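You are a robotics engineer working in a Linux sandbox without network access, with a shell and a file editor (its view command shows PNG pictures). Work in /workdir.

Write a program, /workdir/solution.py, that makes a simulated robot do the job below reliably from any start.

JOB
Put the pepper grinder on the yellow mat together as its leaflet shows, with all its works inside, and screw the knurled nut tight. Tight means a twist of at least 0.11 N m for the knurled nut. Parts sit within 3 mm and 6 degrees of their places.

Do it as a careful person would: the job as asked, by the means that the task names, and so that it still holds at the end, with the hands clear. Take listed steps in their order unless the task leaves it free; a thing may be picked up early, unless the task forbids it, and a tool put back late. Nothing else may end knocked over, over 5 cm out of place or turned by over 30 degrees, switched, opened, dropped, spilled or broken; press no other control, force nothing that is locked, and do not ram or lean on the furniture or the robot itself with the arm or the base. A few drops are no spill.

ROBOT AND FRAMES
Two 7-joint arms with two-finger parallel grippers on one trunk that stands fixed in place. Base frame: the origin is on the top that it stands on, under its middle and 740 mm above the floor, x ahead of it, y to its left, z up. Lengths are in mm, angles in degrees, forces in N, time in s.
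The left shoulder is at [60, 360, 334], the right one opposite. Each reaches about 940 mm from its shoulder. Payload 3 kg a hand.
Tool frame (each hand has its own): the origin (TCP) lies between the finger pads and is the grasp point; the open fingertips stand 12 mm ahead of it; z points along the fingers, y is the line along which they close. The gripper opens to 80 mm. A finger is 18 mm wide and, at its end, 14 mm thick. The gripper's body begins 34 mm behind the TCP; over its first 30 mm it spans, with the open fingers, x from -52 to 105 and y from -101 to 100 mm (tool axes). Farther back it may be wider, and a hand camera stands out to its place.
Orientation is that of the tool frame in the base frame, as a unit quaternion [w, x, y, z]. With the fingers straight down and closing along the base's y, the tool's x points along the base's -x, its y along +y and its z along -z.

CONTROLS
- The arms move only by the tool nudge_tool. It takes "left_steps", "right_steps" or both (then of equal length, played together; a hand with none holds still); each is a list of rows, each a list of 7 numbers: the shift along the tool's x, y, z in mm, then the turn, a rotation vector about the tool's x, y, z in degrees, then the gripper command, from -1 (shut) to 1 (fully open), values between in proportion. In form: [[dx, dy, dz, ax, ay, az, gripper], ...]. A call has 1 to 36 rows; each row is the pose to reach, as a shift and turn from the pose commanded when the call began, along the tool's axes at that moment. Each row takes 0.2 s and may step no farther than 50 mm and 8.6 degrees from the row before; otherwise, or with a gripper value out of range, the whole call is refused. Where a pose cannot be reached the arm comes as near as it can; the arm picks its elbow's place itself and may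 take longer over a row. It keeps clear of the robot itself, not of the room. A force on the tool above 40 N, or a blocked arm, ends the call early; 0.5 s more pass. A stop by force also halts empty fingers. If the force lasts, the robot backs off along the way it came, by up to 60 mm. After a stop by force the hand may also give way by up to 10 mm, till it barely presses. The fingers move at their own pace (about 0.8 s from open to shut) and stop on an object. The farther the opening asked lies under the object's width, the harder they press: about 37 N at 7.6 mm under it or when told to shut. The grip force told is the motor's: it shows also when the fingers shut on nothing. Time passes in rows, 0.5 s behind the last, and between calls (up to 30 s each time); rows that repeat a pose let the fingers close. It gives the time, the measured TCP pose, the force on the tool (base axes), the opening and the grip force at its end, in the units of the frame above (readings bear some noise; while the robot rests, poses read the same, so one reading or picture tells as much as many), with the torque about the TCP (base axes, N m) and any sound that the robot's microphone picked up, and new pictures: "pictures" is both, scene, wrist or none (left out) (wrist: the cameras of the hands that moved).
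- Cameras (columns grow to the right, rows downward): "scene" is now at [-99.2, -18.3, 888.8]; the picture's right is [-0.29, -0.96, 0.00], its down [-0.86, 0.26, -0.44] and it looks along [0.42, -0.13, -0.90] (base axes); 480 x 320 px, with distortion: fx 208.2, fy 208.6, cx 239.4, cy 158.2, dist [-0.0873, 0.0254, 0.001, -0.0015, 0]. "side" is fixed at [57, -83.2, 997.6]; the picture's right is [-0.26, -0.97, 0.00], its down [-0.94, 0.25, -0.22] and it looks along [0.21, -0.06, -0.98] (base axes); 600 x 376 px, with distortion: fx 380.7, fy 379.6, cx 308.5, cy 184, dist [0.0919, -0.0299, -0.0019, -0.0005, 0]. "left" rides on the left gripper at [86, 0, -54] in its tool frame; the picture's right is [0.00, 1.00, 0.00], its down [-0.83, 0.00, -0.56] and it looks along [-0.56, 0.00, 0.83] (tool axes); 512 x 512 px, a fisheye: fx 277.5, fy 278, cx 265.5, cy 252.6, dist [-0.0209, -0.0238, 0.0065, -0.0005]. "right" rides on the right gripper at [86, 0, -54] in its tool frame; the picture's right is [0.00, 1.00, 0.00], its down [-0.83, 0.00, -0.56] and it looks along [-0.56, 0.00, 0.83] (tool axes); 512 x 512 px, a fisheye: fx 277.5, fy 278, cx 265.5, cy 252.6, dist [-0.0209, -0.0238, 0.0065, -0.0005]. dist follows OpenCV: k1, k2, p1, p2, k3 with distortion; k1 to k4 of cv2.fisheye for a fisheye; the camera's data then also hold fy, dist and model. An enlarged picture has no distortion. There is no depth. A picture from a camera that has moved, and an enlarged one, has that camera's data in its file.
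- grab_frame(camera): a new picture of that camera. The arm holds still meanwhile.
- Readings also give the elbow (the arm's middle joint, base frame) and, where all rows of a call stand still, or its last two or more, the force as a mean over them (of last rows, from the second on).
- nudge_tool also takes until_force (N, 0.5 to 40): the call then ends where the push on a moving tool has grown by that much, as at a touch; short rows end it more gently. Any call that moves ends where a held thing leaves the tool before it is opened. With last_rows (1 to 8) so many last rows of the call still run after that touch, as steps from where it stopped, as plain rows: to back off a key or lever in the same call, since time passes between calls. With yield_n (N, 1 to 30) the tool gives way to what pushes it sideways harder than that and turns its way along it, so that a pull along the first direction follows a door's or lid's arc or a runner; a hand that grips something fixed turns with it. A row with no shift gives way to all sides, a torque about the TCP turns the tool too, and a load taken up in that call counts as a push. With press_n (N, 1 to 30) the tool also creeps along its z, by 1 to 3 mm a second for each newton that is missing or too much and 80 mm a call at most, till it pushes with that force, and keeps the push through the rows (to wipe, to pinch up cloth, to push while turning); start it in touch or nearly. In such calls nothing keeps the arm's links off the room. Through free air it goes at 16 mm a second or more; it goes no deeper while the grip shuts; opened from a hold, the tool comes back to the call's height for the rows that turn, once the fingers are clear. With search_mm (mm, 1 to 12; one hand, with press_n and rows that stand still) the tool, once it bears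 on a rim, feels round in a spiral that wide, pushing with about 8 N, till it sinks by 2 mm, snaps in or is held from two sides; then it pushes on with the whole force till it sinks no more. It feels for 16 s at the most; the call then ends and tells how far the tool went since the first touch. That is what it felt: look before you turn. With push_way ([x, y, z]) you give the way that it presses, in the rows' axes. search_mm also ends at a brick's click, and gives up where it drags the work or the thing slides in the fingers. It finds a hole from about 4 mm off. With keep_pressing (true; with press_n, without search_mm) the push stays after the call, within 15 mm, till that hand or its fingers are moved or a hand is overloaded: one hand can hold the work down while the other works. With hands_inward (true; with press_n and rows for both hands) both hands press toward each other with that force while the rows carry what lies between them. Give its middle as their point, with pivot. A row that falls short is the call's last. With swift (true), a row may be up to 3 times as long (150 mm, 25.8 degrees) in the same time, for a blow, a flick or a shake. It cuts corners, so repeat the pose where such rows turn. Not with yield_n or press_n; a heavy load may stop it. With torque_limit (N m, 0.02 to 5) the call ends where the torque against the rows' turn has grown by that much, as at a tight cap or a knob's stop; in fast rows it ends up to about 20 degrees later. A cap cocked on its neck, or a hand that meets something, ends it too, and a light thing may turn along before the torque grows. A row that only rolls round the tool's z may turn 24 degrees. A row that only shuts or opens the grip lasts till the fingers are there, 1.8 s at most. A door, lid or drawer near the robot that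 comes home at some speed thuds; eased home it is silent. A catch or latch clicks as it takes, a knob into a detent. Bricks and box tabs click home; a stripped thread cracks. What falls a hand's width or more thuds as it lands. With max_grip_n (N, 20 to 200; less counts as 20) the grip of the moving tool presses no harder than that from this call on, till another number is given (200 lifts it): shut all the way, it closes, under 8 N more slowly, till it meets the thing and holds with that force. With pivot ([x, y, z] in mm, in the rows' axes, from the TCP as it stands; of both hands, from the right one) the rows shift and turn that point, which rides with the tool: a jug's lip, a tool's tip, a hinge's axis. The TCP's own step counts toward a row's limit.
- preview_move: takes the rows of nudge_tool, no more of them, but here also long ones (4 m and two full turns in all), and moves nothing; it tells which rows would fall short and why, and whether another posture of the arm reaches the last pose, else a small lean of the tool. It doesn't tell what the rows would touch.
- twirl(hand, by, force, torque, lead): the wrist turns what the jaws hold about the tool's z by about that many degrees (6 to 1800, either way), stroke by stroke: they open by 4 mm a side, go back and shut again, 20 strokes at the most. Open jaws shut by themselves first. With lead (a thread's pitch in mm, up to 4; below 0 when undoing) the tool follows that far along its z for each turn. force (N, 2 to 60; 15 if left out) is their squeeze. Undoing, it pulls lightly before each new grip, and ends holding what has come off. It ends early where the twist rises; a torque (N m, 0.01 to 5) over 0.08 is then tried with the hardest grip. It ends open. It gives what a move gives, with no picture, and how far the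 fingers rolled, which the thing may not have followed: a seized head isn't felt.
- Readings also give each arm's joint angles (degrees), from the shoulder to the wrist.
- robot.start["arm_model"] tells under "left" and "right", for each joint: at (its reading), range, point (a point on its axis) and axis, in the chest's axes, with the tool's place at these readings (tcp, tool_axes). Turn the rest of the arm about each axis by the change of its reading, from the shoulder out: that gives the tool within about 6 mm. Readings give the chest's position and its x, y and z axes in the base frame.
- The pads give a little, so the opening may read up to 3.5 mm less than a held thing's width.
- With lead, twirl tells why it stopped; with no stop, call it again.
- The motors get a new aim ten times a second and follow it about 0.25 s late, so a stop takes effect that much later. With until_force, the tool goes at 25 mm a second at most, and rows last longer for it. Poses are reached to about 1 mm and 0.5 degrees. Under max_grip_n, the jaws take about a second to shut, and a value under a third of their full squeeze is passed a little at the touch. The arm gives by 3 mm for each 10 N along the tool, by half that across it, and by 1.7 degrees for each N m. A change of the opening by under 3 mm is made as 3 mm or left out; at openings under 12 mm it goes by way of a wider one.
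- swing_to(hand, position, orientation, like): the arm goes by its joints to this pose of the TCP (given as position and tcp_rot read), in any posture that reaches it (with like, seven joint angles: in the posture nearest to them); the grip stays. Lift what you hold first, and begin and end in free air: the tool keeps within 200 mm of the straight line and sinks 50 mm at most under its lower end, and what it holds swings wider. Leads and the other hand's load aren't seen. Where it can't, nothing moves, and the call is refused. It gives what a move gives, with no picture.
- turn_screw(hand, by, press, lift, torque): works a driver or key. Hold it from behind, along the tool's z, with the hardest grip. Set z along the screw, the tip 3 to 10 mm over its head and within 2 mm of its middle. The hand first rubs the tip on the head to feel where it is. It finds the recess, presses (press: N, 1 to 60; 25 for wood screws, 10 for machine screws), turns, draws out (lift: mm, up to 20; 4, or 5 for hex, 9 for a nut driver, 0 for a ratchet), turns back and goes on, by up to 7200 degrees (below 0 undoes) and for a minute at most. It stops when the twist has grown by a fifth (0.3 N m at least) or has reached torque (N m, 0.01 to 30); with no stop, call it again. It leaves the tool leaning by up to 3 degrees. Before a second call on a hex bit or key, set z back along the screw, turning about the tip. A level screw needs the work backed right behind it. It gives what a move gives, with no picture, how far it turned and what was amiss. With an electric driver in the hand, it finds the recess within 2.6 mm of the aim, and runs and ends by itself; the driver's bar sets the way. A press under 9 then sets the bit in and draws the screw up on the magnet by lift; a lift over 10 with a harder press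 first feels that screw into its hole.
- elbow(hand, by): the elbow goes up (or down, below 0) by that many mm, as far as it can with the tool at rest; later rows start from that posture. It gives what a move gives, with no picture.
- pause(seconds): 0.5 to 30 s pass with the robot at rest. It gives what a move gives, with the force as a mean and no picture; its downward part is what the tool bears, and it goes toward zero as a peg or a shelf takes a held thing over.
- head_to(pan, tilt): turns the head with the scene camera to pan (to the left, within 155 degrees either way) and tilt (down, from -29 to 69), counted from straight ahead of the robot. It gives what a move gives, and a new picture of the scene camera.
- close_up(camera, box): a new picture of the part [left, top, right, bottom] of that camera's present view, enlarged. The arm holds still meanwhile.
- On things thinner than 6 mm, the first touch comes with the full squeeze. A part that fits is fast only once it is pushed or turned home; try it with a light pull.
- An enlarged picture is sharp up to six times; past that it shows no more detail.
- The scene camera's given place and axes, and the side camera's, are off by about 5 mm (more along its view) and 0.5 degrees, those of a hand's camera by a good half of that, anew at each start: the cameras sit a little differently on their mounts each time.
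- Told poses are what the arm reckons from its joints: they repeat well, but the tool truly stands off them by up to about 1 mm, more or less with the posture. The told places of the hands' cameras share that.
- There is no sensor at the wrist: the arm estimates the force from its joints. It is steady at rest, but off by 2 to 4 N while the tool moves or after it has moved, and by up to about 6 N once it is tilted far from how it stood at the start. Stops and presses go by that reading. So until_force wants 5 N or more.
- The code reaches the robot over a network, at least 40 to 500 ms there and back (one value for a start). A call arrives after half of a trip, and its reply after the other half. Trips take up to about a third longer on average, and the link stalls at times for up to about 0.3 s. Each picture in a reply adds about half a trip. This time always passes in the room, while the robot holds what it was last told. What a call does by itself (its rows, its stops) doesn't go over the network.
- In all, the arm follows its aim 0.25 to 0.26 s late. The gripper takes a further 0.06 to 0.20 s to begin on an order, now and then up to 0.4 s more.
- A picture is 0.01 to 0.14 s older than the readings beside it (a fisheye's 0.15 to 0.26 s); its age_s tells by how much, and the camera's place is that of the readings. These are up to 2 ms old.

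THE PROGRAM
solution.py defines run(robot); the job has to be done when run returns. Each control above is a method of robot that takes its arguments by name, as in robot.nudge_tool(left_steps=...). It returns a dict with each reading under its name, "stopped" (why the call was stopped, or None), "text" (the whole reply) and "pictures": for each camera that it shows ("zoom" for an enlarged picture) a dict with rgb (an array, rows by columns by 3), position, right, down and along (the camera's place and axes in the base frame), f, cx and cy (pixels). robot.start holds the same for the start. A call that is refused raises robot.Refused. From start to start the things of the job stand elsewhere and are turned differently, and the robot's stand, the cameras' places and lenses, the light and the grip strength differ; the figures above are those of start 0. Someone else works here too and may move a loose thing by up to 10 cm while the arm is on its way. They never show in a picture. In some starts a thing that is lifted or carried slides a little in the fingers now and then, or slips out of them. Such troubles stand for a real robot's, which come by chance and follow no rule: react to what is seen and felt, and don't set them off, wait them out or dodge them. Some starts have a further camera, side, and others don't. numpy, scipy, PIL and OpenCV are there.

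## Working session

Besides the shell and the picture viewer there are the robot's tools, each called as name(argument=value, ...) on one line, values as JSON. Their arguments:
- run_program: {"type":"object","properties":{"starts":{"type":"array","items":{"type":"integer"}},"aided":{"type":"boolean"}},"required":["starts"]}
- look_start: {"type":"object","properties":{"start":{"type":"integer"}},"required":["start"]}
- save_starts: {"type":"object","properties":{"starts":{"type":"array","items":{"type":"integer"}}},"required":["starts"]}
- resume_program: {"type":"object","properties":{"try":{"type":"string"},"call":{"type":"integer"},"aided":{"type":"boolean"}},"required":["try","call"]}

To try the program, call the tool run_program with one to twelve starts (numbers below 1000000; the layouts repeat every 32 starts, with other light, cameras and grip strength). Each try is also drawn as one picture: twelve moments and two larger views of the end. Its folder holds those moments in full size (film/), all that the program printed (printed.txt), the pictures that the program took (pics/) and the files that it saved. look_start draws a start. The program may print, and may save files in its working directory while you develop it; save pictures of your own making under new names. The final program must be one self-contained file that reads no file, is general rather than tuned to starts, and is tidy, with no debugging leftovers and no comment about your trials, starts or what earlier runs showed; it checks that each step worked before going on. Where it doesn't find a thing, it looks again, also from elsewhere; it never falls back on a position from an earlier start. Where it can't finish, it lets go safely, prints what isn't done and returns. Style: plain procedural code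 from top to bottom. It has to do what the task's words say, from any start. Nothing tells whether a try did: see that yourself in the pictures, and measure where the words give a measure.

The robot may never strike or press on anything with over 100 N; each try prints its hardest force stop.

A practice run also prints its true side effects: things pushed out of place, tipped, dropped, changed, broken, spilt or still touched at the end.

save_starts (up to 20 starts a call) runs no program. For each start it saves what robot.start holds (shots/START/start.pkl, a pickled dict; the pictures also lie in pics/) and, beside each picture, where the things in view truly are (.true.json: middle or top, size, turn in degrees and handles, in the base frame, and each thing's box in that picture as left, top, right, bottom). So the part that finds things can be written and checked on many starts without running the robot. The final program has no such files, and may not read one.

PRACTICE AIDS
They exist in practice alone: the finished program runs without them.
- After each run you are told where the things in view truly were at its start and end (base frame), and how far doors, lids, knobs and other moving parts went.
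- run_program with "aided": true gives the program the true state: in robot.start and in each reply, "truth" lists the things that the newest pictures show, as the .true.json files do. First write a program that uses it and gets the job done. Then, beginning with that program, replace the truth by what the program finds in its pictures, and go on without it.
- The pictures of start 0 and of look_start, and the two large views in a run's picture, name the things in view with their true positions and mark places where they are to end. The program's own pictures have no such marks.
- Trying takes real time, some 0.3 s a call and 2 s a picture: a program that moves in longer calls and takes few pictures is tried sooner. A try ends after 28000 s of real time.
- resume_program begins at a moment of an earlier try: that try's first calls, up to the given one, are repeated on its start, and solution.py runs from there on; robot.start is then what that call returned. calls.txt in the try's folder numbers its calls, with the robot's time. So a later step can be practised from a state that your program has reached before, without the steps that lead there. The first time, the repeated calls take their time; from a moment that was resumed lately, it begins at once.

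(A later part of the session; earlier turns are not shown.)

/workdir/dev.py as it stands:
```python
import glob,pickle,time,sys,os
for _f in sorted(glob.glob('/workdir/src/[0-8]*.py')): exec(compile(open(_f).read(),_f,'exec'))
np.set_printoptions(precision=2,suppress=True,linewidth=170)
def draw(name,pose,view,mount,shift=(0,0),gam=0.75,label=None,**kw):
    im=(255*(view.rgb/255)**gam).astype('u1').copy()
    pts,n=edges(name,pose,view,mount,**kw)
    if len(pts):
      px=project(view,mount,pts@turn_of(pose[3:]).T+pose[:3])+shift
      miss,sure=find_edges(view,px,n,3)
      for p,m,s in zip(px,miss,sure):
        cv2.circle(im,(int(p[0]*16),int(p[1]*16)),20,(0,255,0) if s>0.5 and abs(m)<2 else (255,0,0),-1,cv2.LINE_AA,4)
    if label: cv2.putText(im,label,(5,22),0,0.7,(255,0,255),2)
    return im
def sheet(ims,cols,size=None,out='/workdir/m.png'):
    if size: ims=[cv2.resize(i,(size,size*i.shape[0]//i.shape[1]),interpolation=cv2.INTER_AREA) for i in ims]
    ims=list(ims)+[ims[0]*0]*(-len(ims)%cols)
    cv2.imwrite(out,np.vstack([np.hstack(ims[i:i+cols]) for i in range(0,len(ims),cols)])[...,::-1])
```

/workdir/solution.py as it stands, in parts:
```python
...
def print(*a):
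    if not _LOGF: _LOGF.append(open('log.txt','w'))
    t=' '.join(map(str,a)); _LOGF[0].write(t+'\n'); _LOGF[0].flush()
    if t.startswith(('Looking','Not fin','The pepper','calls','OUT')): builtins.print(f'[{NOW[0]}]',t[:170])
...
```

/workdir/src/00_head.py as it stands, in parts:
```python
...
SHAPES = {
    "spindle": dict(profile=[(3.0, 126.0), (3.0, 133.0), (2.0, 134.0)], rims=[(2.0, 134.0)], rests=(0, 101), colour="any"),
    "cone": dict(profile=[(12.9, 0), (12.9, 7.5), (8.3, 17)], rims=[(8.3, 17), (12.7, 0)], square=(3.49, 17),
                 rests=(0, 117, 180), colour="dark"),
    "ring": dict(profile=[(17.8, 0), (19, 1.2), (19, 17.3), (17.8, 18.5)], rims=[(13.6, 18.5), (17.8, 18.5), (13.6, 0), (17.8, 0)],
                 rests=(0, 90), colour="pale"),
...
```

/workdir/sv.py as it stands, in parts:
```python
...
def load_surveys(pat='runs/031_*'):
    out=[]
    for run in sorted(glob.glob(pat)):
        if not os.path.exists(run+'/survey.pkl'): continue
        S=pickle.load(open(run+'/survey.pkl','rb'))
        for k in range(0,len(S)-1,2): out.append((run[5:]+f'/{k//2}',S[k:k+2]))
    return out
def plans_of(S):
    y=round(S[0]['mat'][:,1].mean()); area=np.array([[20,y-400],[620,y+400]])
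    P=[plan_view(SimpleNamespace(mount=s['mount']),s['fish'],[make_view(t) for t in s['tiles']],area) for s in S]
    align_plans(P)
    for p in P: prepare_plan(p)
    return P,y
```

```bash
cd /workdir; cat src/50_hand.py src/55_thread.py src/60_nut.py
```

```text
# ---------------------------------------------------------------- taking and setting down

def look_at(job, arm, name, pose, doubt):
    """Fits a part to one new picture of it."""
    return fit(name, [close_look(job, arm, surface(name, pose))], pose, doubt, arm.mount, arm.mount_doubt)


def load_pose(arm, rot=None):
    rot = arm.rot if rot is None else rot
    return pose_of(arm.position + rot @ arm.load.foot, rot @ arm.load.rot)


def load_points(arm):
    return surface(arm.load.name, pose_of(arm.load.foot, arm.load.rot))


def loaded_boxes(arm):
    return np.vstack([hand_boxes(WIDTH[arm.load.name] + JAW_ROOM), [[load_points(arm).min(0), load_points(arm).max(0)]]])


def note_load(arm, pose):
    arm.load.foot, arm.load.rot = (pose[:3] - arm.position) @ arm.rot, arm.rot.T @ turn_of(pose[3:])


def check_load(job, arm):
    """Sees how the part sits in the hand now."""
    note_load(arm, look_at(job, arm, arm.load.name, load_pose(arm), [1.5, 1.5, 2, 2, 2, 4]).pose)


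def upright(arm):
    """The tool's orientation that is nearest to its present one and has the load upright."""
    pose = load_pose(arm)
    return turn_of([pose[3], pose[4], 0]).T @ arm.rot


def hand_depth(rot, boxes):
    """How far boxes in the tool frame reach down below the TCP."""
    return -(box_corners(boxes) @ rot[2]).min()


def grip_place(name, pose, rot):
    """Where the TCP goes to grip a part, standing or toppled."""
    along = FINGERTIPS[name] + (6 if tilt_of(pose) > STANDING else hand_depth(rot, hand_boxes(0)[:4]))
    place = pose[:3] + turn_of(pose[3:])[:, 2] * (along if tilt_of(pose) < UPSIDE_DOWN else min(along, size_of(name)[1] - along))
    lowest = hand_depth(rot, hand_boxes(0)) + 2
    return place + np.clip(lowest - place[2], 0, 19 - min(place[2], 19)) * UP


def grip_angles(name, pose, leans):
    """Yaw, lean and cost of the grips on a part. A toppled part is gripped so as to leave room for turning it up."""
    if tilt_of(pose) < STANDING:
        return [(pose[5] + yaw, lean, abs(lean) / 12) for lean in leans for yaw in range(0, 360, 90 if name == "spindle" else 15)]
    toward_foot = [(180, lean, (45 - lean) / 8) for lean in (45, 34, 24, 20, 10, -10)]
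    toward_foot += [(0, lean, (70 + lean) / 8) for lean in (-65, -55, -45, -41, -25, 0)]
    yaws = [heading(turn_of(pose[3:])[:, 2])] if tilt_of(pose) < UPSIDE_DOWN else range(0, 360, 30)
    return [(yaw + half_turn, lean, cost) for yaw in yaws for half_turn, lean, cost in toward_foot]


def grips(job, arm, name, leans=ANY_LEAN, without=()):
    """Ways down to a part on the table, the best first."""
    ways = []
    for yaw, lean, cost in grip_angles(name, job.places[name], leans):
        rot = tool_axes(yaw, lean)
        place = grip_place(name, job.places[name], rot)
        ways.append(way_down(arm, np.linspace(place + HOVER * UP, place, 4), rot, FREE_AIR + place[2], cost))
    return rank(job, arm, ways, hand_boxes(WIDTH[name] + JAW_ROOM), obstacles(job, [name, *without]))


def take(job, arm, name, ways):
    """Grips a part on the table and lifts it into free air. Tells whether one of the ways was in reach."""
    arm.jaws = WIDTH[name] + JAW_ROOM
    if not enter(job, arm, ways):
        return False
    seen = look_at(job, arm, name, job.places[name], [3, 3, 0.5, 0.01, 0.01, 3])
    if seen.found[0] < 0.35:
        raise Retry(f"the {name} is not where it was")
    job.places[name] = seen.pose
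    place = grip_place(name, seen.pose, arm.rot)
    slide(job, arm, place + 0.8 * HOVER * UP)
    if not slide(job, arm, place, step=5, until_force=8):
        raise Retry(f"the fingers met something on the way to the {name}")
    set_jaws(job, arm, 0, max_grip_n=GRIP)
    if abs(arm.opening - WIDTH[name] + 1) > 4:
        set_jaws(job, arm, WIDTH[name] + JAW_ROOM)
        raise Retry(f"the fingers didn't shut on the {name}")
    pose = job.places.pop(name)
    pose[:3] += arm.rot[:, 1] * np.dot(arm.position - place, arm.rot[:, 1])
    arm.load = SimpleNamespace(name=name, width=arm.opening, tilt=tilt_of(pose))
    note_load(arm, pose)
    leave(job, arm)
    check_load(job, arm)
    return True


def handiness(job, arm, name, spots):
    """How good places on the table are for a part: over 0 well on the mat, in easy reach and clear of the leaflet."""
    inside = np.array([cv2.pointPolygonTest(job.mat, tuple(map(float, spot[:2])), True) for spot in spots])
    reach = np.linalg.norm(spots[:, :2] - arm.shoulder[:2], axis=1)
    return np.min([inside - 28, reach - (345 if name == "spindle" else 300), 660 - reach, job.leaflet_x - 40 - spots[:, 0]], axis=0)


def free_spots(job, arm, name):
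    """Roomy places on the mat, the best first."""
    low, high = job.mat.min(0), job.mat.max(0)
    spots = np.array([[x, y, MAT] for x in np.arange(low[0], high[0], 15) for y in np.arange(low[1], high[1], 15)])
    points, handy = obstacles(job, [name])[::3], handiness(job, arm, name, spots)
    room = (np.linalg.norm(spots[:, None, :2] - points[:, :2], axis=2) + 25 * (points[:, 2] < 40)).min(1)
    chosen = []
    for k in np.argsort(-np.minimum(room, 130) - np.minimum(handy, 45) * 1.5):
        if room[k] > 40 + size_of(name)[0] and handy[k] > 8 and all(np.linalg.norm(spots[k] - spot) > 35 for spot in chosen):
            chosen.append(spots[k])
    return chosen


def putting_turns(arm):
    """Orientations of the tool in which to let the load go, each with a cost. A toppled part is turned a step upward."""
    if arm.load.tilt < STANDING:
        return [(upright(arm), 0.0)]
    turns, goal = [], 0 if arm.load.tilt < UPSIDE_DOWN else 90
    for rot in (tool_axes(0, lean) for lean in range(-69, 50, 4)):
        tilt = tilt_of(load_pose(arm, rot))
        if abs(tilt - goal) < 24:
            turns.append((rot, abs(tilt - goal) / 8))
        elif abs(tilt - arm.load.tilt) < 2.5:
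            turns.append((rot, 12.0))
    return turns


def resting_place(arm, spot, rot):
    """The TCP's place for having the load down on a spot, and how much higher the hand has to stay for its own sake."""
    points = load_points(arm) @ rot.T
    place = spot - [*points.mean(0)[:2], points[:, 2].min()]
    return place, max(0, hand_depth(rot, hand_boxes(0)) + 1.5 - place[2])


def ways_to_spot(job, arm, spot):
    ways = []
    for unturned, cost in putting_turns(arm):
        for rot in (spin(turn) @ unturned for turn in range(0, 360, 15)):
            place, drop = resting_place(arm, spot, rot)
            stops = np.linspace(place + (drop + HOVER) * UP, place + drop * UP, 4)
            ways.append(way_down(arm, stops, rot, FREE_AIR + stops[-1, 2], cost + drop / 3))
    return rank(job, arm, ways, loaded_boxes(arm), obstacles(job))


def set_down(job, arm):
    """Puts the part in the hand on a free spot of the mat."""
    name = arm.load.name
    for spot in free_spots(job, arm, name)[:10]:
        if not enter(job, arm, ways_to_spot(job, arm, spot)):
            continue
        check_load(job, arm)
        rot = upright(arm) if arm.load.tilt < STANDING else arm.rot
        place, drop = resting_place(arm, spot, rot)
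        if slide(job, arm, place + (drop + 8) * UP, rot, step=10, until_force=8):
            lowest = max(place[2] - 2, hand_depth(rot, hand_boxes(0)) + 1)
            slide(job, arm, [*place[:2], lowest], step=2, until_force=6)
        if arm.position[2] < place[2] + drop + 4:
            job.places[name] = settled(name, load_pose(arm))
            let_go(job, arm)
            return leave(job, arm)
    raise GiveUp(f"there is no room to set the {name} down")


def let_go(job, arm):
    name, arm.load = arm.load.name, None
    set_jaws(job, arm, WIDTH[name] + JAW_ROOM)


def bring_to_hand(job, arm, name):
    """Moves a part to a free and handy spot; if it is hemmed in, moves a neighbour that is in the way instead."""
    if take(job, arm, name, grips(job, arm, name)):
        return set_down(job, arm)
    loose = [other for other in job.places if other != name and (other not in job.done or len(job.done) < 2)]
    loose.sort(key=lambda other: np.linalg.norm(job.places[other][:2] - job.places[name][:2]) - size_of(other)[1])
    usable = len(grips(job, arm, name))
    for without in [[other] for other in loose[:4]] + [loose]:
        if len(grips(job, arm, name, without=without)) > usable and take(job, arm, without[0], grips(job, arm, without[0])):
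            return set_down(job, arm)
    raise GiveUp(f"the {name} is out of reach")


# ---------------------------------------------------------------- putting the parts on the spindle

def spindle_tip(job):
    pose = job.places["spindle"]
    return pose[:3] + turn_of(pose[3:])[:, 2] * TIP


def seated_pose(job, name):
    spindle = job.places["spindle"]
    return np.array([*spindle[:2], spindle[2] + SEAT[name], 0, 0, spindle[5]])


def move_grinder(job, pose):
    """Notes a new place of the spindle, and of all that is on it."""
    job.places["spindle"] = pose
    job.places.update({name: seated_pose(job, name) for name in job.done[1:]})


def look_at_spindle(job, arm, stops):
    """Measures the spindle's tip anew, from these places of the hand."""
    spindle, views = job.places["spindle"] * [1, 1, 0, 0, 0, 1] + [0, 0, MAT, 0, 0, 0], []
    for stop in stops:
        slide(job, arm, stop, until_force=12)
        views.append(close_look(job, arm, column(9, 112, 136) + spindle[:3]))
    seen = fit("spindle", views, spindle, [1.5, 1.5, 0.7, 0.1, 0.1, 2], arm.mount)
    if seen.found.min() < 0.3:
        raise Retry("the spindle is not where it was")
    move_grinder(job, seen.pose)


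def over_grinder(job, arm, lowest):
    """Brings the empty hand upright over the grinder, on a way that leads down to this height."""
    spindle, ways = job.places["spindle"], []
    for yaw in spindle[5] + np.arange(0, 360, 90):
        rot = tool_axes(yaw)
        stops = [spindle[:3] + 165 * UP + 20 * rot[:, 0], spindle[:3] + 165 * UP, spindle[:3] + lowest * UP]
        ways.append(way_down(arm, stops, rot, FREE_AIR + 15))
    arm.jaws = 80
    if not enter(job, arm, rank(job, arm, ways, hand_boxes(80), obstacles(job, list(SHAPES)))):
        raise GiveUp("the grinder is out of reach")


def is_seated(job, arm, name, slack=3.0):
    """Looks whether a part sits in its place on the spindle."""
    over_grinder(job, arm, 160)
    look_at_spindle(job, arm, arm.way.path[LEAD:LEAD + 1])
    pose = seated_pose(job, name)
    seen = look_at(job, arm, name, pose, [0.5, 0.5, 3, 1.5, 1.5, 3])
    return seen.found[0] > 0.3 and abs(seen.pose[2] - pose[2]) < slack


def press_bush(job, arm):
    """Presses the guide bush home with the fingertips on either side of the shaft; twisting it centres the body."""
    home = SEAT["bush"] + size_of("bush")[1] + 12
    over_grinder(job, arm, home)
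    look_at_spindle(job, arm, arm.way.path[LEAD:LEAD + 2])
    home = job.places["spindle"][:3] + home * UP
    set_jaws(job, arm, 14)
    slide(job, arm, home + 12 * UP, step=4, until_force=10)
    slide(job, arm, home + 2 * UP, step=1.5)
    for force in (7, 10, 20, 26, 32):
        slide(job, arm, [*home[:2], arm.position[2] - force / STIFFNESS - 1], step=1.5)
        print('DBG press', force, arm.position[2] - home[2], arm.force)
        if force >= 20 and arm.position[2] < home[2] + 0.9:
            return slide(job, arm, home + 8 * UP, step=3)
        for by in (35, -70, 35):
            wind(job, arm, arm.aim, by)
    raise GiveUp("the guide bush doesn't go home")


def ways_on(job, arm):
    """Ways that carry the load past two places for a look at the spindle, over it, and down as far as the hand can go."""
    name, spindle, tip, level = arm.load.name, job.places["spindle"], spindle_tip(job), upright(arm)
    keyed = "square" in SHAPES[name]
    turns = spindle[5] - load_pose(arm, level)[5] + np.arange(0, 360, 90) if keyed else np.arange(0, 360, 20)
    lowest = spindle[:3] + max(SEAT[name], LOWEST.get(name, 0)) * UP
    shaft = column(3, 100, TIP) + spindle[:3]
    while gap_to_points(lowest - level @ arm.load.foot, level, np.array(HAND_BOXES, float), shaft) < 2.5:
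        lowest = lowest + UP
    ways = []
    for rot in (spin(turn) @ level for turn in turns):
        over, camera = tip + 15 * UP - rot @ arm.load.foot, rot @ CAMERA_PLACE * [1, 1, 0]
        aside = over - camera * max(1 - 20 / np.linalg.norm(camera), (size_of(name)[0] + 18) / np.linalg.norm(camera))
        stops = [aside - 18 * rot[:, 1], aside + 18 * rot[:, 1], *np.linspace(over, lowest - rot @ arm.load.foot, 4)]
        ways.append(way_down(arm, stops, rot, FREE_AIR + over[2] - TIP - 15))
        ways[-1].depth = tip[2] - lowest[2]
    ways = rank(job, arm, ways, loaded_boxes(arm), obstacles(job, job.done))
    return [way for way in ways if name != "nut" or room_to_wind(arm, way.posture) > 200]


def line_up(job, arm):
    """Brings the load over the spindle's tip, both newly measured. Returns the TCP's place for the load on the tip."""
    look_at_spindle(job, arm, arm.way.path[LEAD:LEAD + 2])
    check_load(job, arm)
    rot = upright(arm)
    if "square" in SHAPES[arm.load.name]:
        rot = spin((job.places["spindle"][5] - load_pose(arm)[5] + 45) % 90 - 45) @ rot
    slide(job, arm, spindle_tip(job) + 12 * UP - rot @ arm.load.foot, rot, until_force=8)
    return spindle_tip(job) - rot @ arm.load.foot


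def thread(job, arm):
    """Threads the load on the spindle, lowers it as far as the hand can go, and lets it slide home."""
    for dx, dy, twist in PROBES:
        aim = line_up(job, arm) + [dx, dy, 0]
        slide(job, arm, aim + 4 * UP, spin(twist) @ arm.rot, until_force=8)
        slide(job, arm, aim - arm.way.depth * UP, step=2.5, until_force=7)
        print('DBG insert', (dx, dy, twist), 'depth', aim[2] - arm.position[2], 'of', arm.way.depth, arm.force)
        if aim[2] - arm.position[2] > arm.way.depth - 2.5:
            return let_go(job, arm)
        slide(job, arm, [*arm.aim[:2], aim[2] + 15], step=5)
    raise GiveUp(f"the {arm.load.name} doesn't go on")


def carry_to_spindle(job, arm, name):
    """Takes a standing part in a grip that will do at the spindle, and goes to the first stop of a way there."""
    for _ in range(4):
        if arm.load is None and not take(job, arm, name, grips(job, arm, name, (0,) if name == "nut" else (0, -12, -25, -38, -48))):
            bring_to_hand(job, arm, name)
        elif enter(job, arm, ways_on(job, arm)):
            return
        else:
            set_down(job, arm)
    raise GiveUp(f"the {name} can't be brought to the spindle")


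# ---------------------------------------------------------------- screwing the nut down

def room_to_wind(arm, joints):
    """How far the wrist can still roll clockwise in a posture."""
    low, high = arm.model["range"][6]
    return (high - joints[6] if arm.model["axis"][6] @ arm.model["tool_axes"][2] > 0 else joints[6] - low) - 14


def start_nut(job, arm):
    """Sets the nut in the hand on the spindle's tip and gives it its first turn."""
    aim = line_up(job, arm)
    slide(job, arm, aim + 3 * UP, until_force=8)
    slide(job, arm, aim - 6 * UP, step=1.5, until_force=6)
    print('DBG nut depth', aim[2] - arm.position[2], arm.force)
    slide(job, arm, arm.aim - 1.5 * UP, step=1)
    by = min(room_to_wind(arm, arm.joints), STROKE)
    wind(job, arm, arm.aim + arm.rot @ arm.load.foot, by, by / 360 * PITCH)
    slide(job, arm, [*arm.aim[:2], arm.position[2]])
    job.places["nut"] = load_pose(arm)
    let_go(job, arm)


def nut_grip(job):
    """Where the TCP goes to grip the nut on the spindle, with the fingertips well clear of the head."""
    nut = job.places["nut"]
    return np.array([*nut[:2], max(nut[2], MAT + SEAT["nut"]) + 17])


def look_at_nut(job, arm):
    """Rolls the open hand back for a new stroke and sees how far above its seat the nut is."""
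    slide(job, arm, nut_grip(job), tool_axes(heading(-arm.rot[:, 0])))
    if room_to_wind(arm, arm.joints) < STROKE - 5:
        wind(job, arm, arm.aim, room_to_wind(arm, arm.joints) - STROKE)
    seen = look_at(job, arm, "nut", job.places["nut"] * [1, 1, 1, 0, 0, 0], [1.2, 1.2, 1, 0.1, 0.1, 1])
    if seen.found[0] < 0.3:
        raise Retry("the nut is not on the spindle")
    job.places["spindle"][:2] = seen.pose[:2]
    move_grinder(job, job.places["spindle"])
    job.places["nut"] = seen.pose
    return seen.pose[2] - MAT - SEAT["nut"]


def twists_felt(job, arm):
    """Winds a stroke in short steps, for as long as the fingertips stay off the head; returns the twist at each."""
    twists = []
    for _ in range(STROKE // 20):
        wind(job, arm, arm.aim, 20, step=5)
        if arm.position[2] < MAT + SEAT["nut"] + 13.5:
            break
        lag = Rot.from_matrix(arm.measured_rot @ arm.rot.T).as_rotvec(degrees=True)[2]
        twists.append((2 * arm.torque[2] + lag / 1.7) / 3)
    print('DBG twist', np.mean(twists[1:] or [0]), np.array(twists), arm.force, arm.position[2])
    return twists[1:]


def grip_nut(job, arm, sink):
    """Grips the nut and bears down on it, so that the mat keeps the grinder from turning along."""
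    slide(job, arm, nut_grip(job))
    set_jaws(job, arm, 0, max_grip_n=200)
    if abs(arm.opening - WIDTH["nut"]) > 3.5:
        set_jaws(job, arm, WIDTH["nut"] + JAW_ROOM)
        raise Retry("the fingers didn't shut on the nut")
    slide(job, arm, arm.aim - sink * UP, step=2)


def release_nut(job, arm):
    slide(job, arm, [*arm.aim[:2], arm.position[2] + 0.5], step=3)
    set_jaws(job, arm, WIDTH["nut"] + JAW_ROOM)


def screw_nut(job, arm):
    """Runs the nut down stroke by stroke, then tightens it against the grinder's grip on the mat."""
    for stroke in range(12):
        if look_at_nut(job, arm) < 0.6 and stroke > 6:
            break
        grip_nut(job, arm, 2.5)
        wind(job, arm, arm.aim, STROKE, STROKE / 360 * PITCH)
        release_nut(job, arm)
    idle, twists, sink = np.mean(twists_felt(job, arm)), [], 10.0
    for _ in range(8):
        look_at_nut(job, arm)
        grip_nut(job, arm, sink)
        felt = twists_felt(job, arm)
        release_nut(job, arm)
        twists += felt
        if len(twists) >= 20 and np.mean(twists[-20:]) - idle > TIGHT and look_at_nut(job, arm) < 2:
            return
        sink += -1.0 if len(felt) < 8 else 0.5
    raise GiveUp("the knurled nut doesn't get tight")
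```

```bash
cd /workdir; cat src/80_main.py src/85_dbg.txt src/86_stub.txt src/96_data.txt; cat sv.py t9.py
```

```text
# ---------------------------------------------------------------- the job

def ready_spindle(job, arm):
    """Has the spindle stand where it can be worked on, and the camera measured."""
    if arm.load is not None:
        set_down(job, arm)
    for _ in range(3):
        if handiness(job, arm, "spindle", job.places["spindle"][None])[0] > 0:
            return calibrate(job, arm)
        bring_to_hand(job, arm, "spindle")
    raise GiveUp("the spindle can't be brought to the mat")


def fit_part(job, arm, name):
    carry_to_spindle(job, arm, name)
    if name == "nut":
        start_nut(job, arm)
        return screw_nut(job, arm)
    thread(job, arm)
    if name == "bush":
        press_bush(job, arm)
    if not is_seated(job, arm, name):
        raise Retry(f"the {name} is not in its place")


def work(job, arm):
    look_round(job, arm)
    for name in SHAPES:
        for _ in range(6):
            try:
                if name == "spindle":
                    ready_spindle(job, arm)
                else:
                    fit_part(job, arm, name)
                break
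            except Retry as trouble:
                print(f"Looking round again: {trouble}.")
                look_round(job, arm)
        else:
            raise GiveUp(f"the {name} keeps going astray")
        job.done.append(name)
        move_grinder(job, job.places["spindle"])


def run(robot):
    job = make_job(robot)
    try:
        find_mat(job)
        arm = choose_arm(job)
        work(job, arm)
        leave(job, arm)
        print("The pepper grinder is put together and its nut is tight.")
    except GiveUp as reason:
        print(f"Not finished: {reason}. Not fitted: {', '.join(name for name in SHAPES if name not in job.done)}.")

import pickle,time
import builtins
_LOGF=[]
def print(*a):
    if not _LOGF: _LOGF.append(open('log.txt','w'))
    t=' '.join(map(str,a)); _LOGF[0].write(t+'\n'); _LOGF[0].flush()
    if t.startswith(('Looking','Not fin','The pepper','calls','OUT')): builtins.print(f'[{NOW[0]}]',t[:170])
np.set_printoptions(precision=2,suppress=True,linewidth=200)
N={'grinder spindle':'spindle','grinding cone':'cone','grinding ring':'ring','grinder spring':'spring','grinder body':'body','guide bush':'bush','grinder head':'head','knurled nut':'nut'}
LOG=[]; WASHELD={}; RAW={}; TRUTH={}; NOW=[0,0]
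_fit=fit
def fit(name,views,pose,doubt,mount,mount_doubt=0.0,**kw):
    import inspect
    st=[f.function for f in inspect.stack(0)[1:4]]; tag=st[1] if st[0]=='look_at' else st[0]
    r=_fit(name,views,np.array(pose,float),np.array(doubt,float),mount,mount_doubt,**kw)
    print(f'  [{NOW[0]}] fit {len(LOG)}',tag,name,r.pose,'d',r.pose-pose,'found',r.found,'T',TRUTH.get(name))
    LOG.append(dict(tag=tag,name=name,pics=[dict(rgb=v.rgb.astype('u1'),f=v.f,cx=v.centre[0],cy=v.centre[1],position=v.position,right=v.axes[0],down=v.axes[1],along=v.axes[2]) for v in views],guess=np.array(pose,float),doubt=np.array(doubt,float),md=mount_doubt,mount0=mount,pose=r.pose.copy(),mount=r.mount,shifts=r.shifts,found=r.found,call=NOW[0],truth=TRUTH.get(name)))
    return r
_enter=enter
def enter(job,arm,ways):
    ok=_enter(job,arm,ways); w=arm.way
    if not ok: print(f'  [{NOW[0]}] enter: none of',len(ways))
    else: print(f'  [{NOW[0]}] enter #{[x is w for x in ways].index(True)} of {len(ways)} lean %.0f'%np.degrees(np.arcsin(w.rots[-1][2,0])*-1),'arc' if np.abs(w.rots[0]-w.rots[-1]).max()>0.01 else '','cost %.1f gap %.0f'%(w.cost,w.gap),w.path[-1],arm.joints.round())
    return ok
_make_job=make_job; JOB=[]
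def make_job(robot):
    JOB.append(_make_job(robot)); return JOB[0]
_run=run
def run(robot):
    instrument(robot)
    try: _run(robot)
    finally: pickle.dump(LOG,open('log.pkl','wb')); print('calls',NOW[0],'cpu',time.process_time())
def instrument(robot):
    def note(r):
        for t in r.get('truth',[]) or []:
            if t['name'] in N:
                n=N[t['name']]; new=np.array([*t['centre'],t['yaw'],t['tilt']])
                if n in TRUTH and JOB:
                    old=TRUTH[n]; held=any(a.load is not None and a.load.name==n for a in JOB[0].arms.values())
                    if not held and (np.linalg.norm(new[:2]-old[:2])>4 or abs(new[4]-old[4])>3) and not WASHELD.get(n): print(f'  [{NOW[0]}] !! truth moved',n,old,'->',new)
                    WASHELD[n]=held
                TRUTH[n]=new; RAW[n]=t
    note(robot.start)
    for m in ('nudge_tool','twirl','swing_to','preview_move','close_up','grab_frame','pause','head_to','elbow'):
        def wrap(f,m):
            def g(**kw):
                try: r=f(**kw)
                except robot.Refused as e: print(f'  [{NOW[0]}] REFUSED',m,e); raise
                NOW[0]+=1
                note(r)
                ex=[l[:230] for l in r['text'].split('\n') if l and not l.startswith(('left_','right_','chest','head pan','time_s','right joints','left joints'))]
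                if m=='preview_move': ex=[e[:150] for e in ex] if 'fall short' in r['text'] else []
                if m in('close_up','grab_frame'): ex=[]
                if ex: print(f'  [{NOW[0]}] >>',m,ex)
                return r
            return g
        setattr(robot,m,wrap(getattr(robot,m),m))
SURV=[]
def look_round(job,arm):
    if arm.load is None: arm.jaws=80.0
    for side in (-1,1):
        mid=job.mat.mean(0)
        go_to(job,arm,[([340,mid[1]+side*65,400],tool_axes(-90*side))])
        if arm.load is None: set_jaws(job,arm,80)
        fish=job.robot.grab_frame(camera=arm.name)['pictures'][arm.name]
        if side==-1 and not SURV:
            print('mat rough',job.mat.round().tolist()); m=mat_outline([fish])
            if m is not None: job.mat=m
            print('mat',job.mat.round().tolist()); job.leaflet_x=job.mat[:,0].max()+15
        tiles=[]
        for x0,x1 in ((60,300),(290,530)):
            for y0,y1 in ((-260,5),(-5,260)):
                tiles.append(close_look(job,arm,np.array([[x,job.mat[:,1].mean()+y,0] for x in (x0,x1) for y in (y0,y1)],float)))
        SURV.append(dict(fish=fish,tiles=[dict(rgb=v.rgb.astype('u1'),f=v.f,cx=v.centre[0],cy=v.centre[1],position=v.position,right=v.axes[0],down=v.axes[1],along=v.axes[2]) for v in tiles],truth=dict(RAW),mat=job.mat,mount=arm.mount,done=list(job.done),position=arm.position,rot=arm.rot))
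        pickle.dump(SURV,open('survey.pkl','wb'))
    print('survey truth',{k:v.tolist() for k,v in TRUTH.items()})
    for n,t in TRUTH.items():
        if n in job.done[1:] or (arm.load is not None and arm.load.name==n): continue
        if t[4]>10 or t[2]>size_of(n)[1]/2+3 or t[2]<0: raise GiveUp(f'stub: {n} lies {RAW[n]}')
        job.places[n]=np.array([*t[:2],0.3,0,0,t[3]])
    move_grinder(job,job.places['spindle'])
SURV=[]
def settled(name,pose): return np.array([*pose[:2],MAT,0,0,pose[5]])
def raw(v): return dict(rgb=v.rgb.astype('u1'),f=v.f,cx=v.centre[0],cy=v.centre[1],position=v.position,right=v.axes[0],down=v.axes[1],along=v.axes[2])
def look_round(job,arm):
    arm.jaws=80.0
    for side in (-1,1):
        mid=job.mat.mean(0)
        go_to(job,arm,[([340,mid[1]+side*65,400],tool_axes(-90*side))])
        set_jaws(job,arm,80)
        fish=job.robot.grab_frame(camera=arm.name)['pictures'][arm.name]
        if side==-1 and not SURV:
            m=mat_outline([fish])
            if m is not None: job.mat=m
            job.leaflet_x=job.mat[:,0].max()+15
        tiles=[raw(close_look(job,arm,np.array([[x+dx,mid[1]+y+dy,0] for dx in (-85,85) for dy in (-105,105)],float))) for x in (130,300,470) for y in (-210,0,210)]
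        SURV.append(dict(fish=fish,tiles=tiles,truth=dict(RAW),mat=job.mat,mount=arm.mount,position=arm.position,rot=arm.rot))
        pickle.dump(SURV,open('survey.pkl','wb'))
    from_truth(job)
def from_truth(job):
    for n,t in TRUTH.items():
        if t[2]>-20: job.places[n]=np.array([*t[:2],0.3,0,0,t[3]])
def _run(robot):
    job=make_job(robot); find_mat(job); arm=choose_arm(job); look_round(job,arm)
    rng=np.random.default_rng(int(abs(TRUTH['cone'][0]*1000+TRUTH['ring'][1])+robot.start['pictures']['scene']['rgb'].sum()))
    names=sorted(SHAPES,key=lambda n:np.linalg.norm(TRUTH[n][:2]-arm.shoulder[:2]))
    names=names[:1]+list(rng.permutation(names[1:]))
    for group in (names[:4],names[4:]):
        for name in group:
            try:
                robot.grab_frame(camera='scene'); from_truth(job)
                if TRUTH[name][4]>5: continue
                ways=grips(job,arm,name)
                if name!=names[0]: ways=grips(job,arm,name,(-40,)) or ways
                if not take(job,arm,name,ways): print('OUT no take',name,TRUTH[name]); continue
                want=rng.choice([95,135,150,170]) if name!='spindle' else 70
                spot=(free_spots(job,arm,name) or [np.array([380,job.mat[:,1].mean(),0])])[0]; ways=[]
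                for rot in Rot.random(900,rng).as_matrix():
                    t=tilt_of(load_pose(arm,rot))
                    if abs(t-want)<30 and rot[2,2]<0.6 and abs(rot[2,1])<0.4:
                        z=max(hand_depth(rot,loaded_boxes(arm))+12,207*rot[2,2]+90)
                        ways.append(way_down(arm,[spot*[1,1,0]+z*UP],rot,z+170,abs(t-want)/5+z/30))
                if enter(job,arm,rank(job,arm,ways,loaded_boxes(arm),obstacles(job))):
                    print('drop',name,'tilt %.0f z %.0f'%(tilt_of(load_pose(arm)),arm.position[2])); arm.load=None; set_jaws(job,arm,80); leave(job,arm)
                else: set_down(job,arm)
            except (Retry,GiveUp) as e:
                print('OUT',e); leave(job,arm)
                if arm.load is not None: arm.load=None; set_jaws(job,arm,80)
        look_round(job,arm)
    print('OUT',' '.join(f'{n} {t[2]:.0f}/{t[4]:.0f}' for n,t in TRUTH.items()))
from dev import *
def load_surveys(pat='runs/031_*'):
    out=[]
    for run in sorted(glob.glob(pat)):
        if not os.path.exists(run+'/survey.pkl'): continue
        S=pickle.load(open(run+'/survey.pkl','rb'))
        for k in range(0,len(S)-1,2): out.append((run[5:]+f'/{k//2}',S[k:k+2]))
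    return out
def plans_of(S):
    y=round(S[0]['mat'][:,1].mean()); area=np.array([[20,y-400],[620,y+400]])
    P=[plan_view(SimpleNamespace(mount=s['mount']),s['fish'],[make_view(t) for t in s['tiles']],area) for s in S]
    align_plans(P)
    for p in P: prepare_plan(p)
    return P,y
from sv import *
from multiprocessing import Pool
cv2.setNumThreads(1)
def one(a):
    tag,S=a; t0=time.time(); P,y=plans_of(S); out=[f'{tag} {time.time()-t0:.1f}s']; crops=[]
    for n in SHAPES:
        t=S[1]['truth'][n]; c=np.array(t['centre'])
        if c[2]<0: continue
        tilt=min(SHAPES[n]['rests'],key=lambda r:abs(r-(t['tilt'] if len(SHAPES[n]['rests'])>2 or t['tilt']<135 else 0)))
        pose=sightings(P,n,[tilt],[c[:2]])[0]
        r=fit(n,P,pose,[2,2,0.1,0.01,0.01,5],np.zeros(6),keyed=False,slack=1.0)
        mid=r.pose[:3]+turn_of(r.pose[3:])[:,2]*size_of(n)[1]/2
        cols=[]
        for p in P:
            m=np.zeros(p.rgb.shape[:2],'u1'); cv2.fillConvexPoly(m,outlines(p,n,r.pose)[0].round().astype('i4'),1); cols.append(p.rgb[cv2.erode(m,np.ones((5,5)))>0])
        matc=np.median(P[0].rgb[400:900:8,450:1150:8].reshape(-1,3),0)
        crops.append((tag,n,tilt,r.pose,mid-c,r.found,float(edge_scores(P,n,r.pose,np.zeros(1))[0,0]),cols,matc))
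    return out,crops
if __name__=='__main__':
    R=Pool(4).map(one,load_surveys()); C=[c for r in R for c in r[1]]; pickle.dump(C,open('/tmp/C.pkl','wb')); print(R[0][0],os.cpu_count())
    for n in SHAPES:
        for tilt in SHAPES[n]['rests']:
            L=[c for c in C if c[1]==n and c[2]==tilt]
            if L: print(n,tilt,len(L),'err',np.sort([np.hypot(*c[4][:2]) for c in L])[-4:].round(1),'found',np.percentile([c[5].mean() for c in L],[0,20,50,100]),'score',np.percentile([c[6] for c in L],[0,20,50,100]),'col',np.median([np.median(np.vstack(c[7]),0)/c[8][0] for c in L],0))
    print({c[0][4:-2]:c[8].round().tolist() for c in C})
```

```bash
cd /workdir; cat dev.py t8.py; ls /tmp/C.pkl; ls runs | tail -20; python3 - <<'E'
import pickle,numpy as np
np.set_printoptions(precision=2,suppress=True)
C=pickle.load(open('/tmp/C.pkl','rb'))
for c in C:
    if np.hypot(*c[4][:2])>4.5 or c[6]<0.75: print(c[0],c[1],c[2],c[3],c[4],c[5],c[6])
E
```

```text
import glob,pickle,time,sys,os
for _f in sorted(glob.glob('/workdir/src/[0-8]*.py')): exec(compile(open(_f).read(),_f,'exec'))
np.set_printoptions(precision=2,suppress=True,linewidth=170)
def draw(name,pose,view,mount,shift=(0,0),gam=0.75,label=None,**kw):
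    im=(255*(view.rgb/255)**gam).astype('u1').copy()
    pts,n=edges(name,pose,view,mount,**kw)
    if len(pts):
      px=project(view,mount,pts@turn_of(pose[3:]).T+pose[:3])+shift
      miss,sure=find_edges(view,px,n,3)
      for p,m,s in zip(px,miss,sure):
        cv2.circle(im,(int(p[0]*16),int(p[1]*16)),20,(0,255,0) if s>0.5 and abs(m)<2 else (255,0,0),-1,cv2.LINE_AA,4)
    if label: cv2.putText(im,label,(5,22),0,0.7,(255,0,255),2)
    return im
def sheet(ims,cols,size=None,out='/workdir/m.png'):
    if size: ims=[cv2.resize(i,(size,size*i.shape[0]//i.shape[1]),interpolation=cv2.INTER_AREA) for i in ims]
    ims=list(ims)+[ims[0]*0]*(-len(ims)%cols)
    cv2.imwrite(out,np.vstack([np.hstack(ims[i:i+cols]) for i in range(0,len(ims),cols)])[...,::-1])
from sv import *
D=dict(load_surveys()); ims=[]
print([round(t['f']) for t in D['031_start1/1'][0]['tiles']],[round(t['f']) for t in D['031_start1/1'][1]['tiles']])
for run,n in (('1/1','bush'),('1/0','bush'),('13/2','bush'),('13/2','ring'),('15/2','head'),('4/2','head'),('8/2','head'),('4/1','cone'),('4/1','body'),('7/1','nut'),('8/1','nut'),('8/0','nut'),('13/0','ring'),('7/2','spring'),('7/2','body')):
    for v in D['031_start'+run]:
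        c=np.array(v['truth'][n]['centre'],float); best=None
        for t in v['tiles']:
            w=make_view(t); p=project(w,v['mount'],c); m=min(min(p.min(),(512-p).min()),60)+w.f/100
            if best is None or m>best[0]: best=(m,w,p)
        m,w,p=best; h=int((55 if n=='body' else 34 if n=='head' else 24)*w.f/((c-w.position)@w.axes[2]))
        im=cv2.getRectSubPix((255*(w.rgb/255)**0.7).astype('u1'),(2*h,2*h),tuple(p)); im=cv2.resize(im,(260,260),interpolation=cv2.INTER_CUBIC)
        cv2.putText(im,f"{n} {v['truth'][n]['tilt']}",(3,16),0,0.55,(255,0,255),1); ims.append(im)
sheet(ims,6)
/tmp/C.pkl
026_start11
026_start12
026_start13
026_start3
026_start4
026_start5
026_start6
026_start7
026_start9
027_start6
028_start6
029_start6
030_start6
031_start1
031_start13
031_start15
031_start4
031_start7
031_start8
032_start15
031_start13/2 spindle 101 [ 348.34 -259.41   28.62  -28.4    96.92   16.33] [-4.55 -1.91  0.84] [0.63 0.68] 0.7703176595752874
031_start15/1 spindle 101 [ 310.29 -553.73   28.62    2.71  100.96   -1.54] [-2.96 -2.49  0.84] [0.66 0.69] 0.7410963940186629
031_start15/2 spring 0 [ 432.5  -293.52   -0.21   -0.      0.     -0.07] [ 17.5  -16.52  -0.61] [0.31 0.27] 0.778093889560035
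031_start4/2 spindle 0 [ 441.34 -279.11    0.3     0.     -0.      0.13] [ 40.34 -50.11   0.3 ] [0.21 0.31] 0.44497250002721955
031_start4/2 cone 117 [ 425.01 -127.03   15.42  100.42   60.05  -59.12] [ 24.9  -27.53   0.56] [0.6  0.85] 0.8673597083569217
031_start4/2 ring 0 [ 194.91 -303.64    0.3     0.      0.     -0.02] [-27.09 -50.64   0.55] [0.08 0.18] 0.2503834429205386
031_start4/2 spring 0 [398.9  -97.11  -0.2   -0.     0.    -0.02] [-40.1   51.89  -0.6 ] [0.4 0.3] 0.5529774549936229
031_start4/2 head 124 [ 437.69 -259.11   35.8   110.34   56.58  -62.85] [-14.47  13.54   0.68] [0.59 0.49] 0.6584188983558079
031_start8/2 spindle 0 [ 227.78 -616.71    0.3    -0.     -0.     -0.1 ] [32.78 14.29  0.3 ] [0.07 0.08] 0.13457773807039636
031_start8/2 ring 0 [ 369.27 -414.49    0.3    -0.      0.     -0.05] [ 55.27 -30.49   0.55] [0.35 0.55] 0.7895821917593511
031_start8/2 head 159 [ 506.2  -419.89   38.41   51.29 -150.5  -161.18] [ 5.06  4.02 -0.49] [0.58 0.6 ] 0.8298246447050757
```

```bash
cd /workdir; cat > t10.py <<'E'
from sv import *
D=dict(load_surveys()); ims=[]
for tag in sys.argv[1:]:
    S=D['031_start'+tag]; P,y=plans_of(S)
    print(tag); 
    for n in SHAPES: print(n,S[0]['truth'][n]['centre'],S[1]['truth'][n]['centre'],S[1]['truth'][n]['tilt'])
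    ims+=[(255*np.clip(p.rgb/255,0,1)**0.7).astype('u1') for p in P]
sheet(ims,2,900)
E
python3 t10.py 4/2 8/2
```

```text
4/2
spindle [401.0, -229.0, 67.0] [401.0, -229.0, 67.0] 0
cone [404.0, -106.0, 11.0] [404.0, -106.0, 11.0] 117
ring [222.0, -253.0, 9.0] [222.0, -253.0, 9.0] 0
spring [439.0, -149.0, 10.0] [439.0, -149.0, 10.0] 0
body [311.0, -113.0, 43.0] [311.0, -113.0, 43.0] 180
bush [406.0, -355.0, 6.0] [406.0, -355.0, 6.0] 0
head [459.0, -286.0, 25.0] [459.0, -286.0, 25.0] 124
nut [193.0, -312.0, 9.0] [193.0, -312.0, 9.0] 0
8/2
spindle [195.0, -631.0, 67.0] [195.0, -631.0, 67.0] 0
cone [389.0, -569.0, 9.0] [389.0, -569.0, 9.0] 0
ring [314.0, -384.0, 9.0] [314.0, -384.0, 9.0] 0
spring [529.0, -503.0, 7.0] [529.0, -503.0, 7.0] 90
body [488.0, -326.0, 26.0] [488.0, -326.0, 26.0] 92
bush [416.0, -670.0, 6.0] [416.0, -670.0, 6.0] 0
head [495.0, -426.0, 22.0] [495.0, -426.0, 22.0] 159
nut [325.0, -641.0, 9.0] [325.0, -641.0, 9.0] 180
```

View /workdir/m.png

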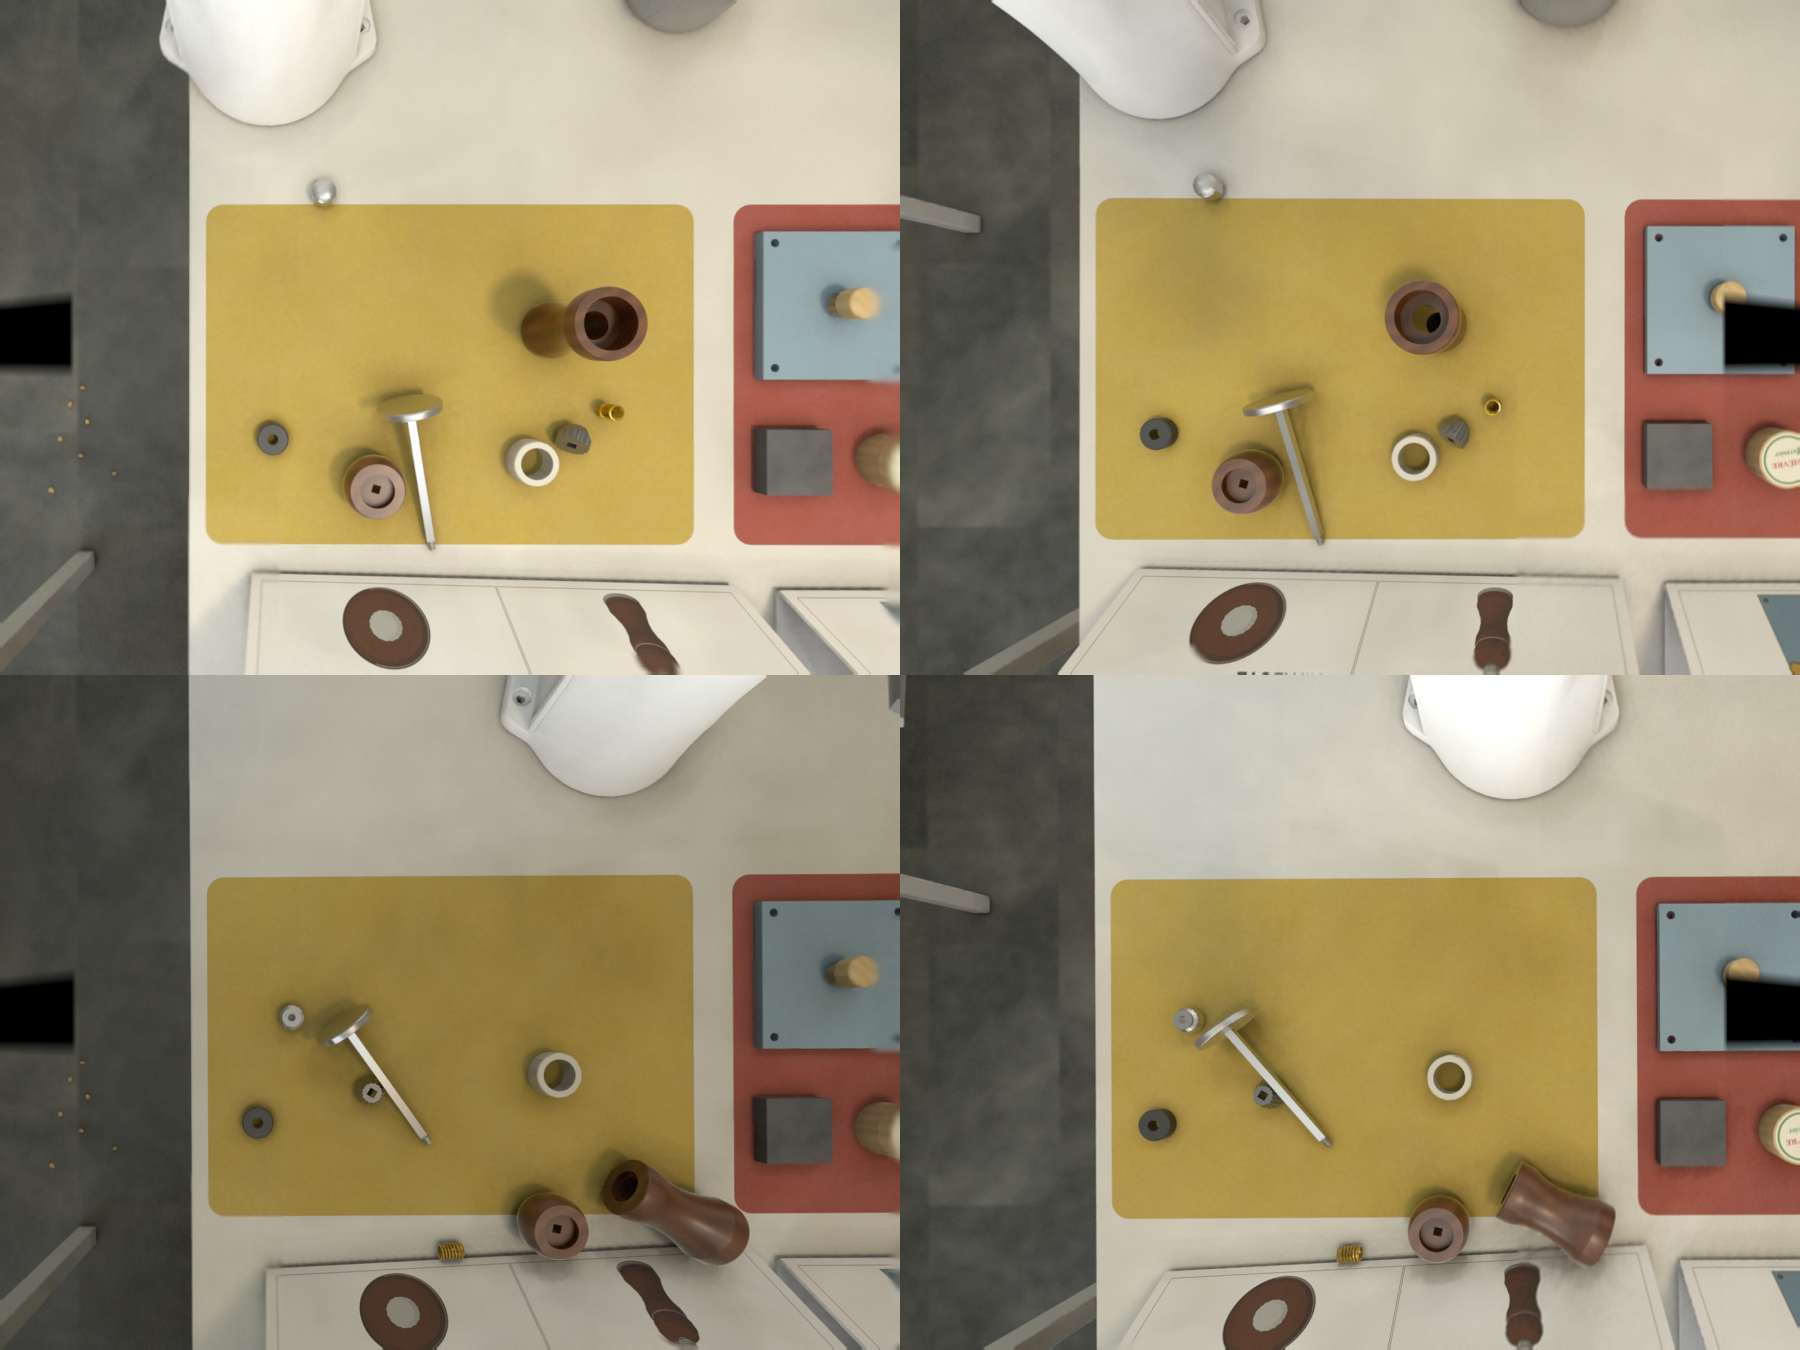

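```bash
cd /workdir; python3 - <<'E'
import pickle,numpy as np
np.set_printoptions(precision=2,suppress=True,linewidth=200)
C=pickle.load(open('/tmp/C.pkl','rb'))
for n in ('spindle','cone','ring','spring','body','bush','head','nut'):
    F=[]
    for c in C:
        if c[1]==n and np.hypot(*c[4][:2])<5:
            col=np.median(np.vstack(c[7]),0); l=np.log((col+10)/(c[8]+10))
            F.append([l[1],l[0]-l[1],l[2]-l[1]])
    F=np.array(F); print(n,len(F),'G',np.percentile(F[:,0],[0,10,50,90,100]),'R-G',np.percentile(F[:,1],[0,10,50,90,100]),'B-G',np.percentile(F[:,2],[0,10,50,90,100]))
print({c[0][4:-2]:c[8].round().tolist() for c in C})
E
ls shots | head -40; python3 - <<'E'
import cv2,glob,numpy as np,json
ims=[]
for d in sorted(glob.glob('/workdir/shots/*'),key=lambda s:int(s.split('/')[-1]))[:20]:
    f=glob.glob(d+'/pics/*right.png')
    if f: ims.append(cv2.resize(cv2.imread(f[0]),(360,360)))
ims+=[ims[0]*0]*(-len(ims)%5)
cv2.imwrite('/workdir/m.png',np.vstack([np.hstack(ims[i:i+5]) for i in range(0,len(ims),5)]))
E
```

```text
spindle 15 G [-0.41 -0.37  0.34  0.44  0.47] R-G [-0.24 -0.23 -0.18 -0.01  0.  ] B-G [0.01 0.07 0.76 0.79 0.82]
cone 17 G [-0.71 -0.63 -0.48 -0.33 -0.26] R-G [-0.26 -0.25 -0.19 -0.04 -0.04] B-G [0.27 0.28 0.75 0.82 0.82]
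ring 16 G [-0.41 -0.33 -0.29 -0.21  0.15] R-G [-0.16 -0.12 -0.1  -0.06  0.01] B-G [0.47 0.55 0.59 0.61 0.66]
spring 16 G [-0.7  -0.69 -0.58 -0.4  -0.3 ] R-G [0.05 0.08 0.18 0.2  0.21] B-G [-0.71 -0.67 -0.47 -0.02  0.03]
body 18 G [-1.1  -0.98 -0.83 -0.68 -0.63] R-G [0.11 0.12 0.14 0.17 0.17] B-G [0.27 0.35 0.47 0.54 0.57]
bush 18 G [-1.05 -0.93 -0.85 -0.6  -0.57] R-G [-0.23 -0.22 -0.21 -0.12 -0.12] B-G [0.71 0.72 0.76 0.8  0.81]
head 15 G [-0.88 -0.85 -0.75 -0.71 -0.64] R-G [0.14 0.14 0.17 0.19 0.2 ] B-G [0.51 0.51 0.53 0.58 0.59]
nut 18 G [-0.14 -0.07  0.02  0.17  0.23] R-G [-0.27 -0.23 -0.2  -0.17 -0.16] B-G [0.71 0.73 0.76 0.81 0.82]
{'start1': [181.0, 139.0, 52.0], 'start13': [156.0, 120.0, 47.0], 'start15': [171.0, 130.0, 48.0], 'start4': [176.0, 140.0, 54.0], 'start7': [155.0, 119.0, 44.0], 'start8': [114.0, 88.0, 32.0]}
0
1
10
11
12
13
14
15
2
3
4
5
6
7
8
9
```

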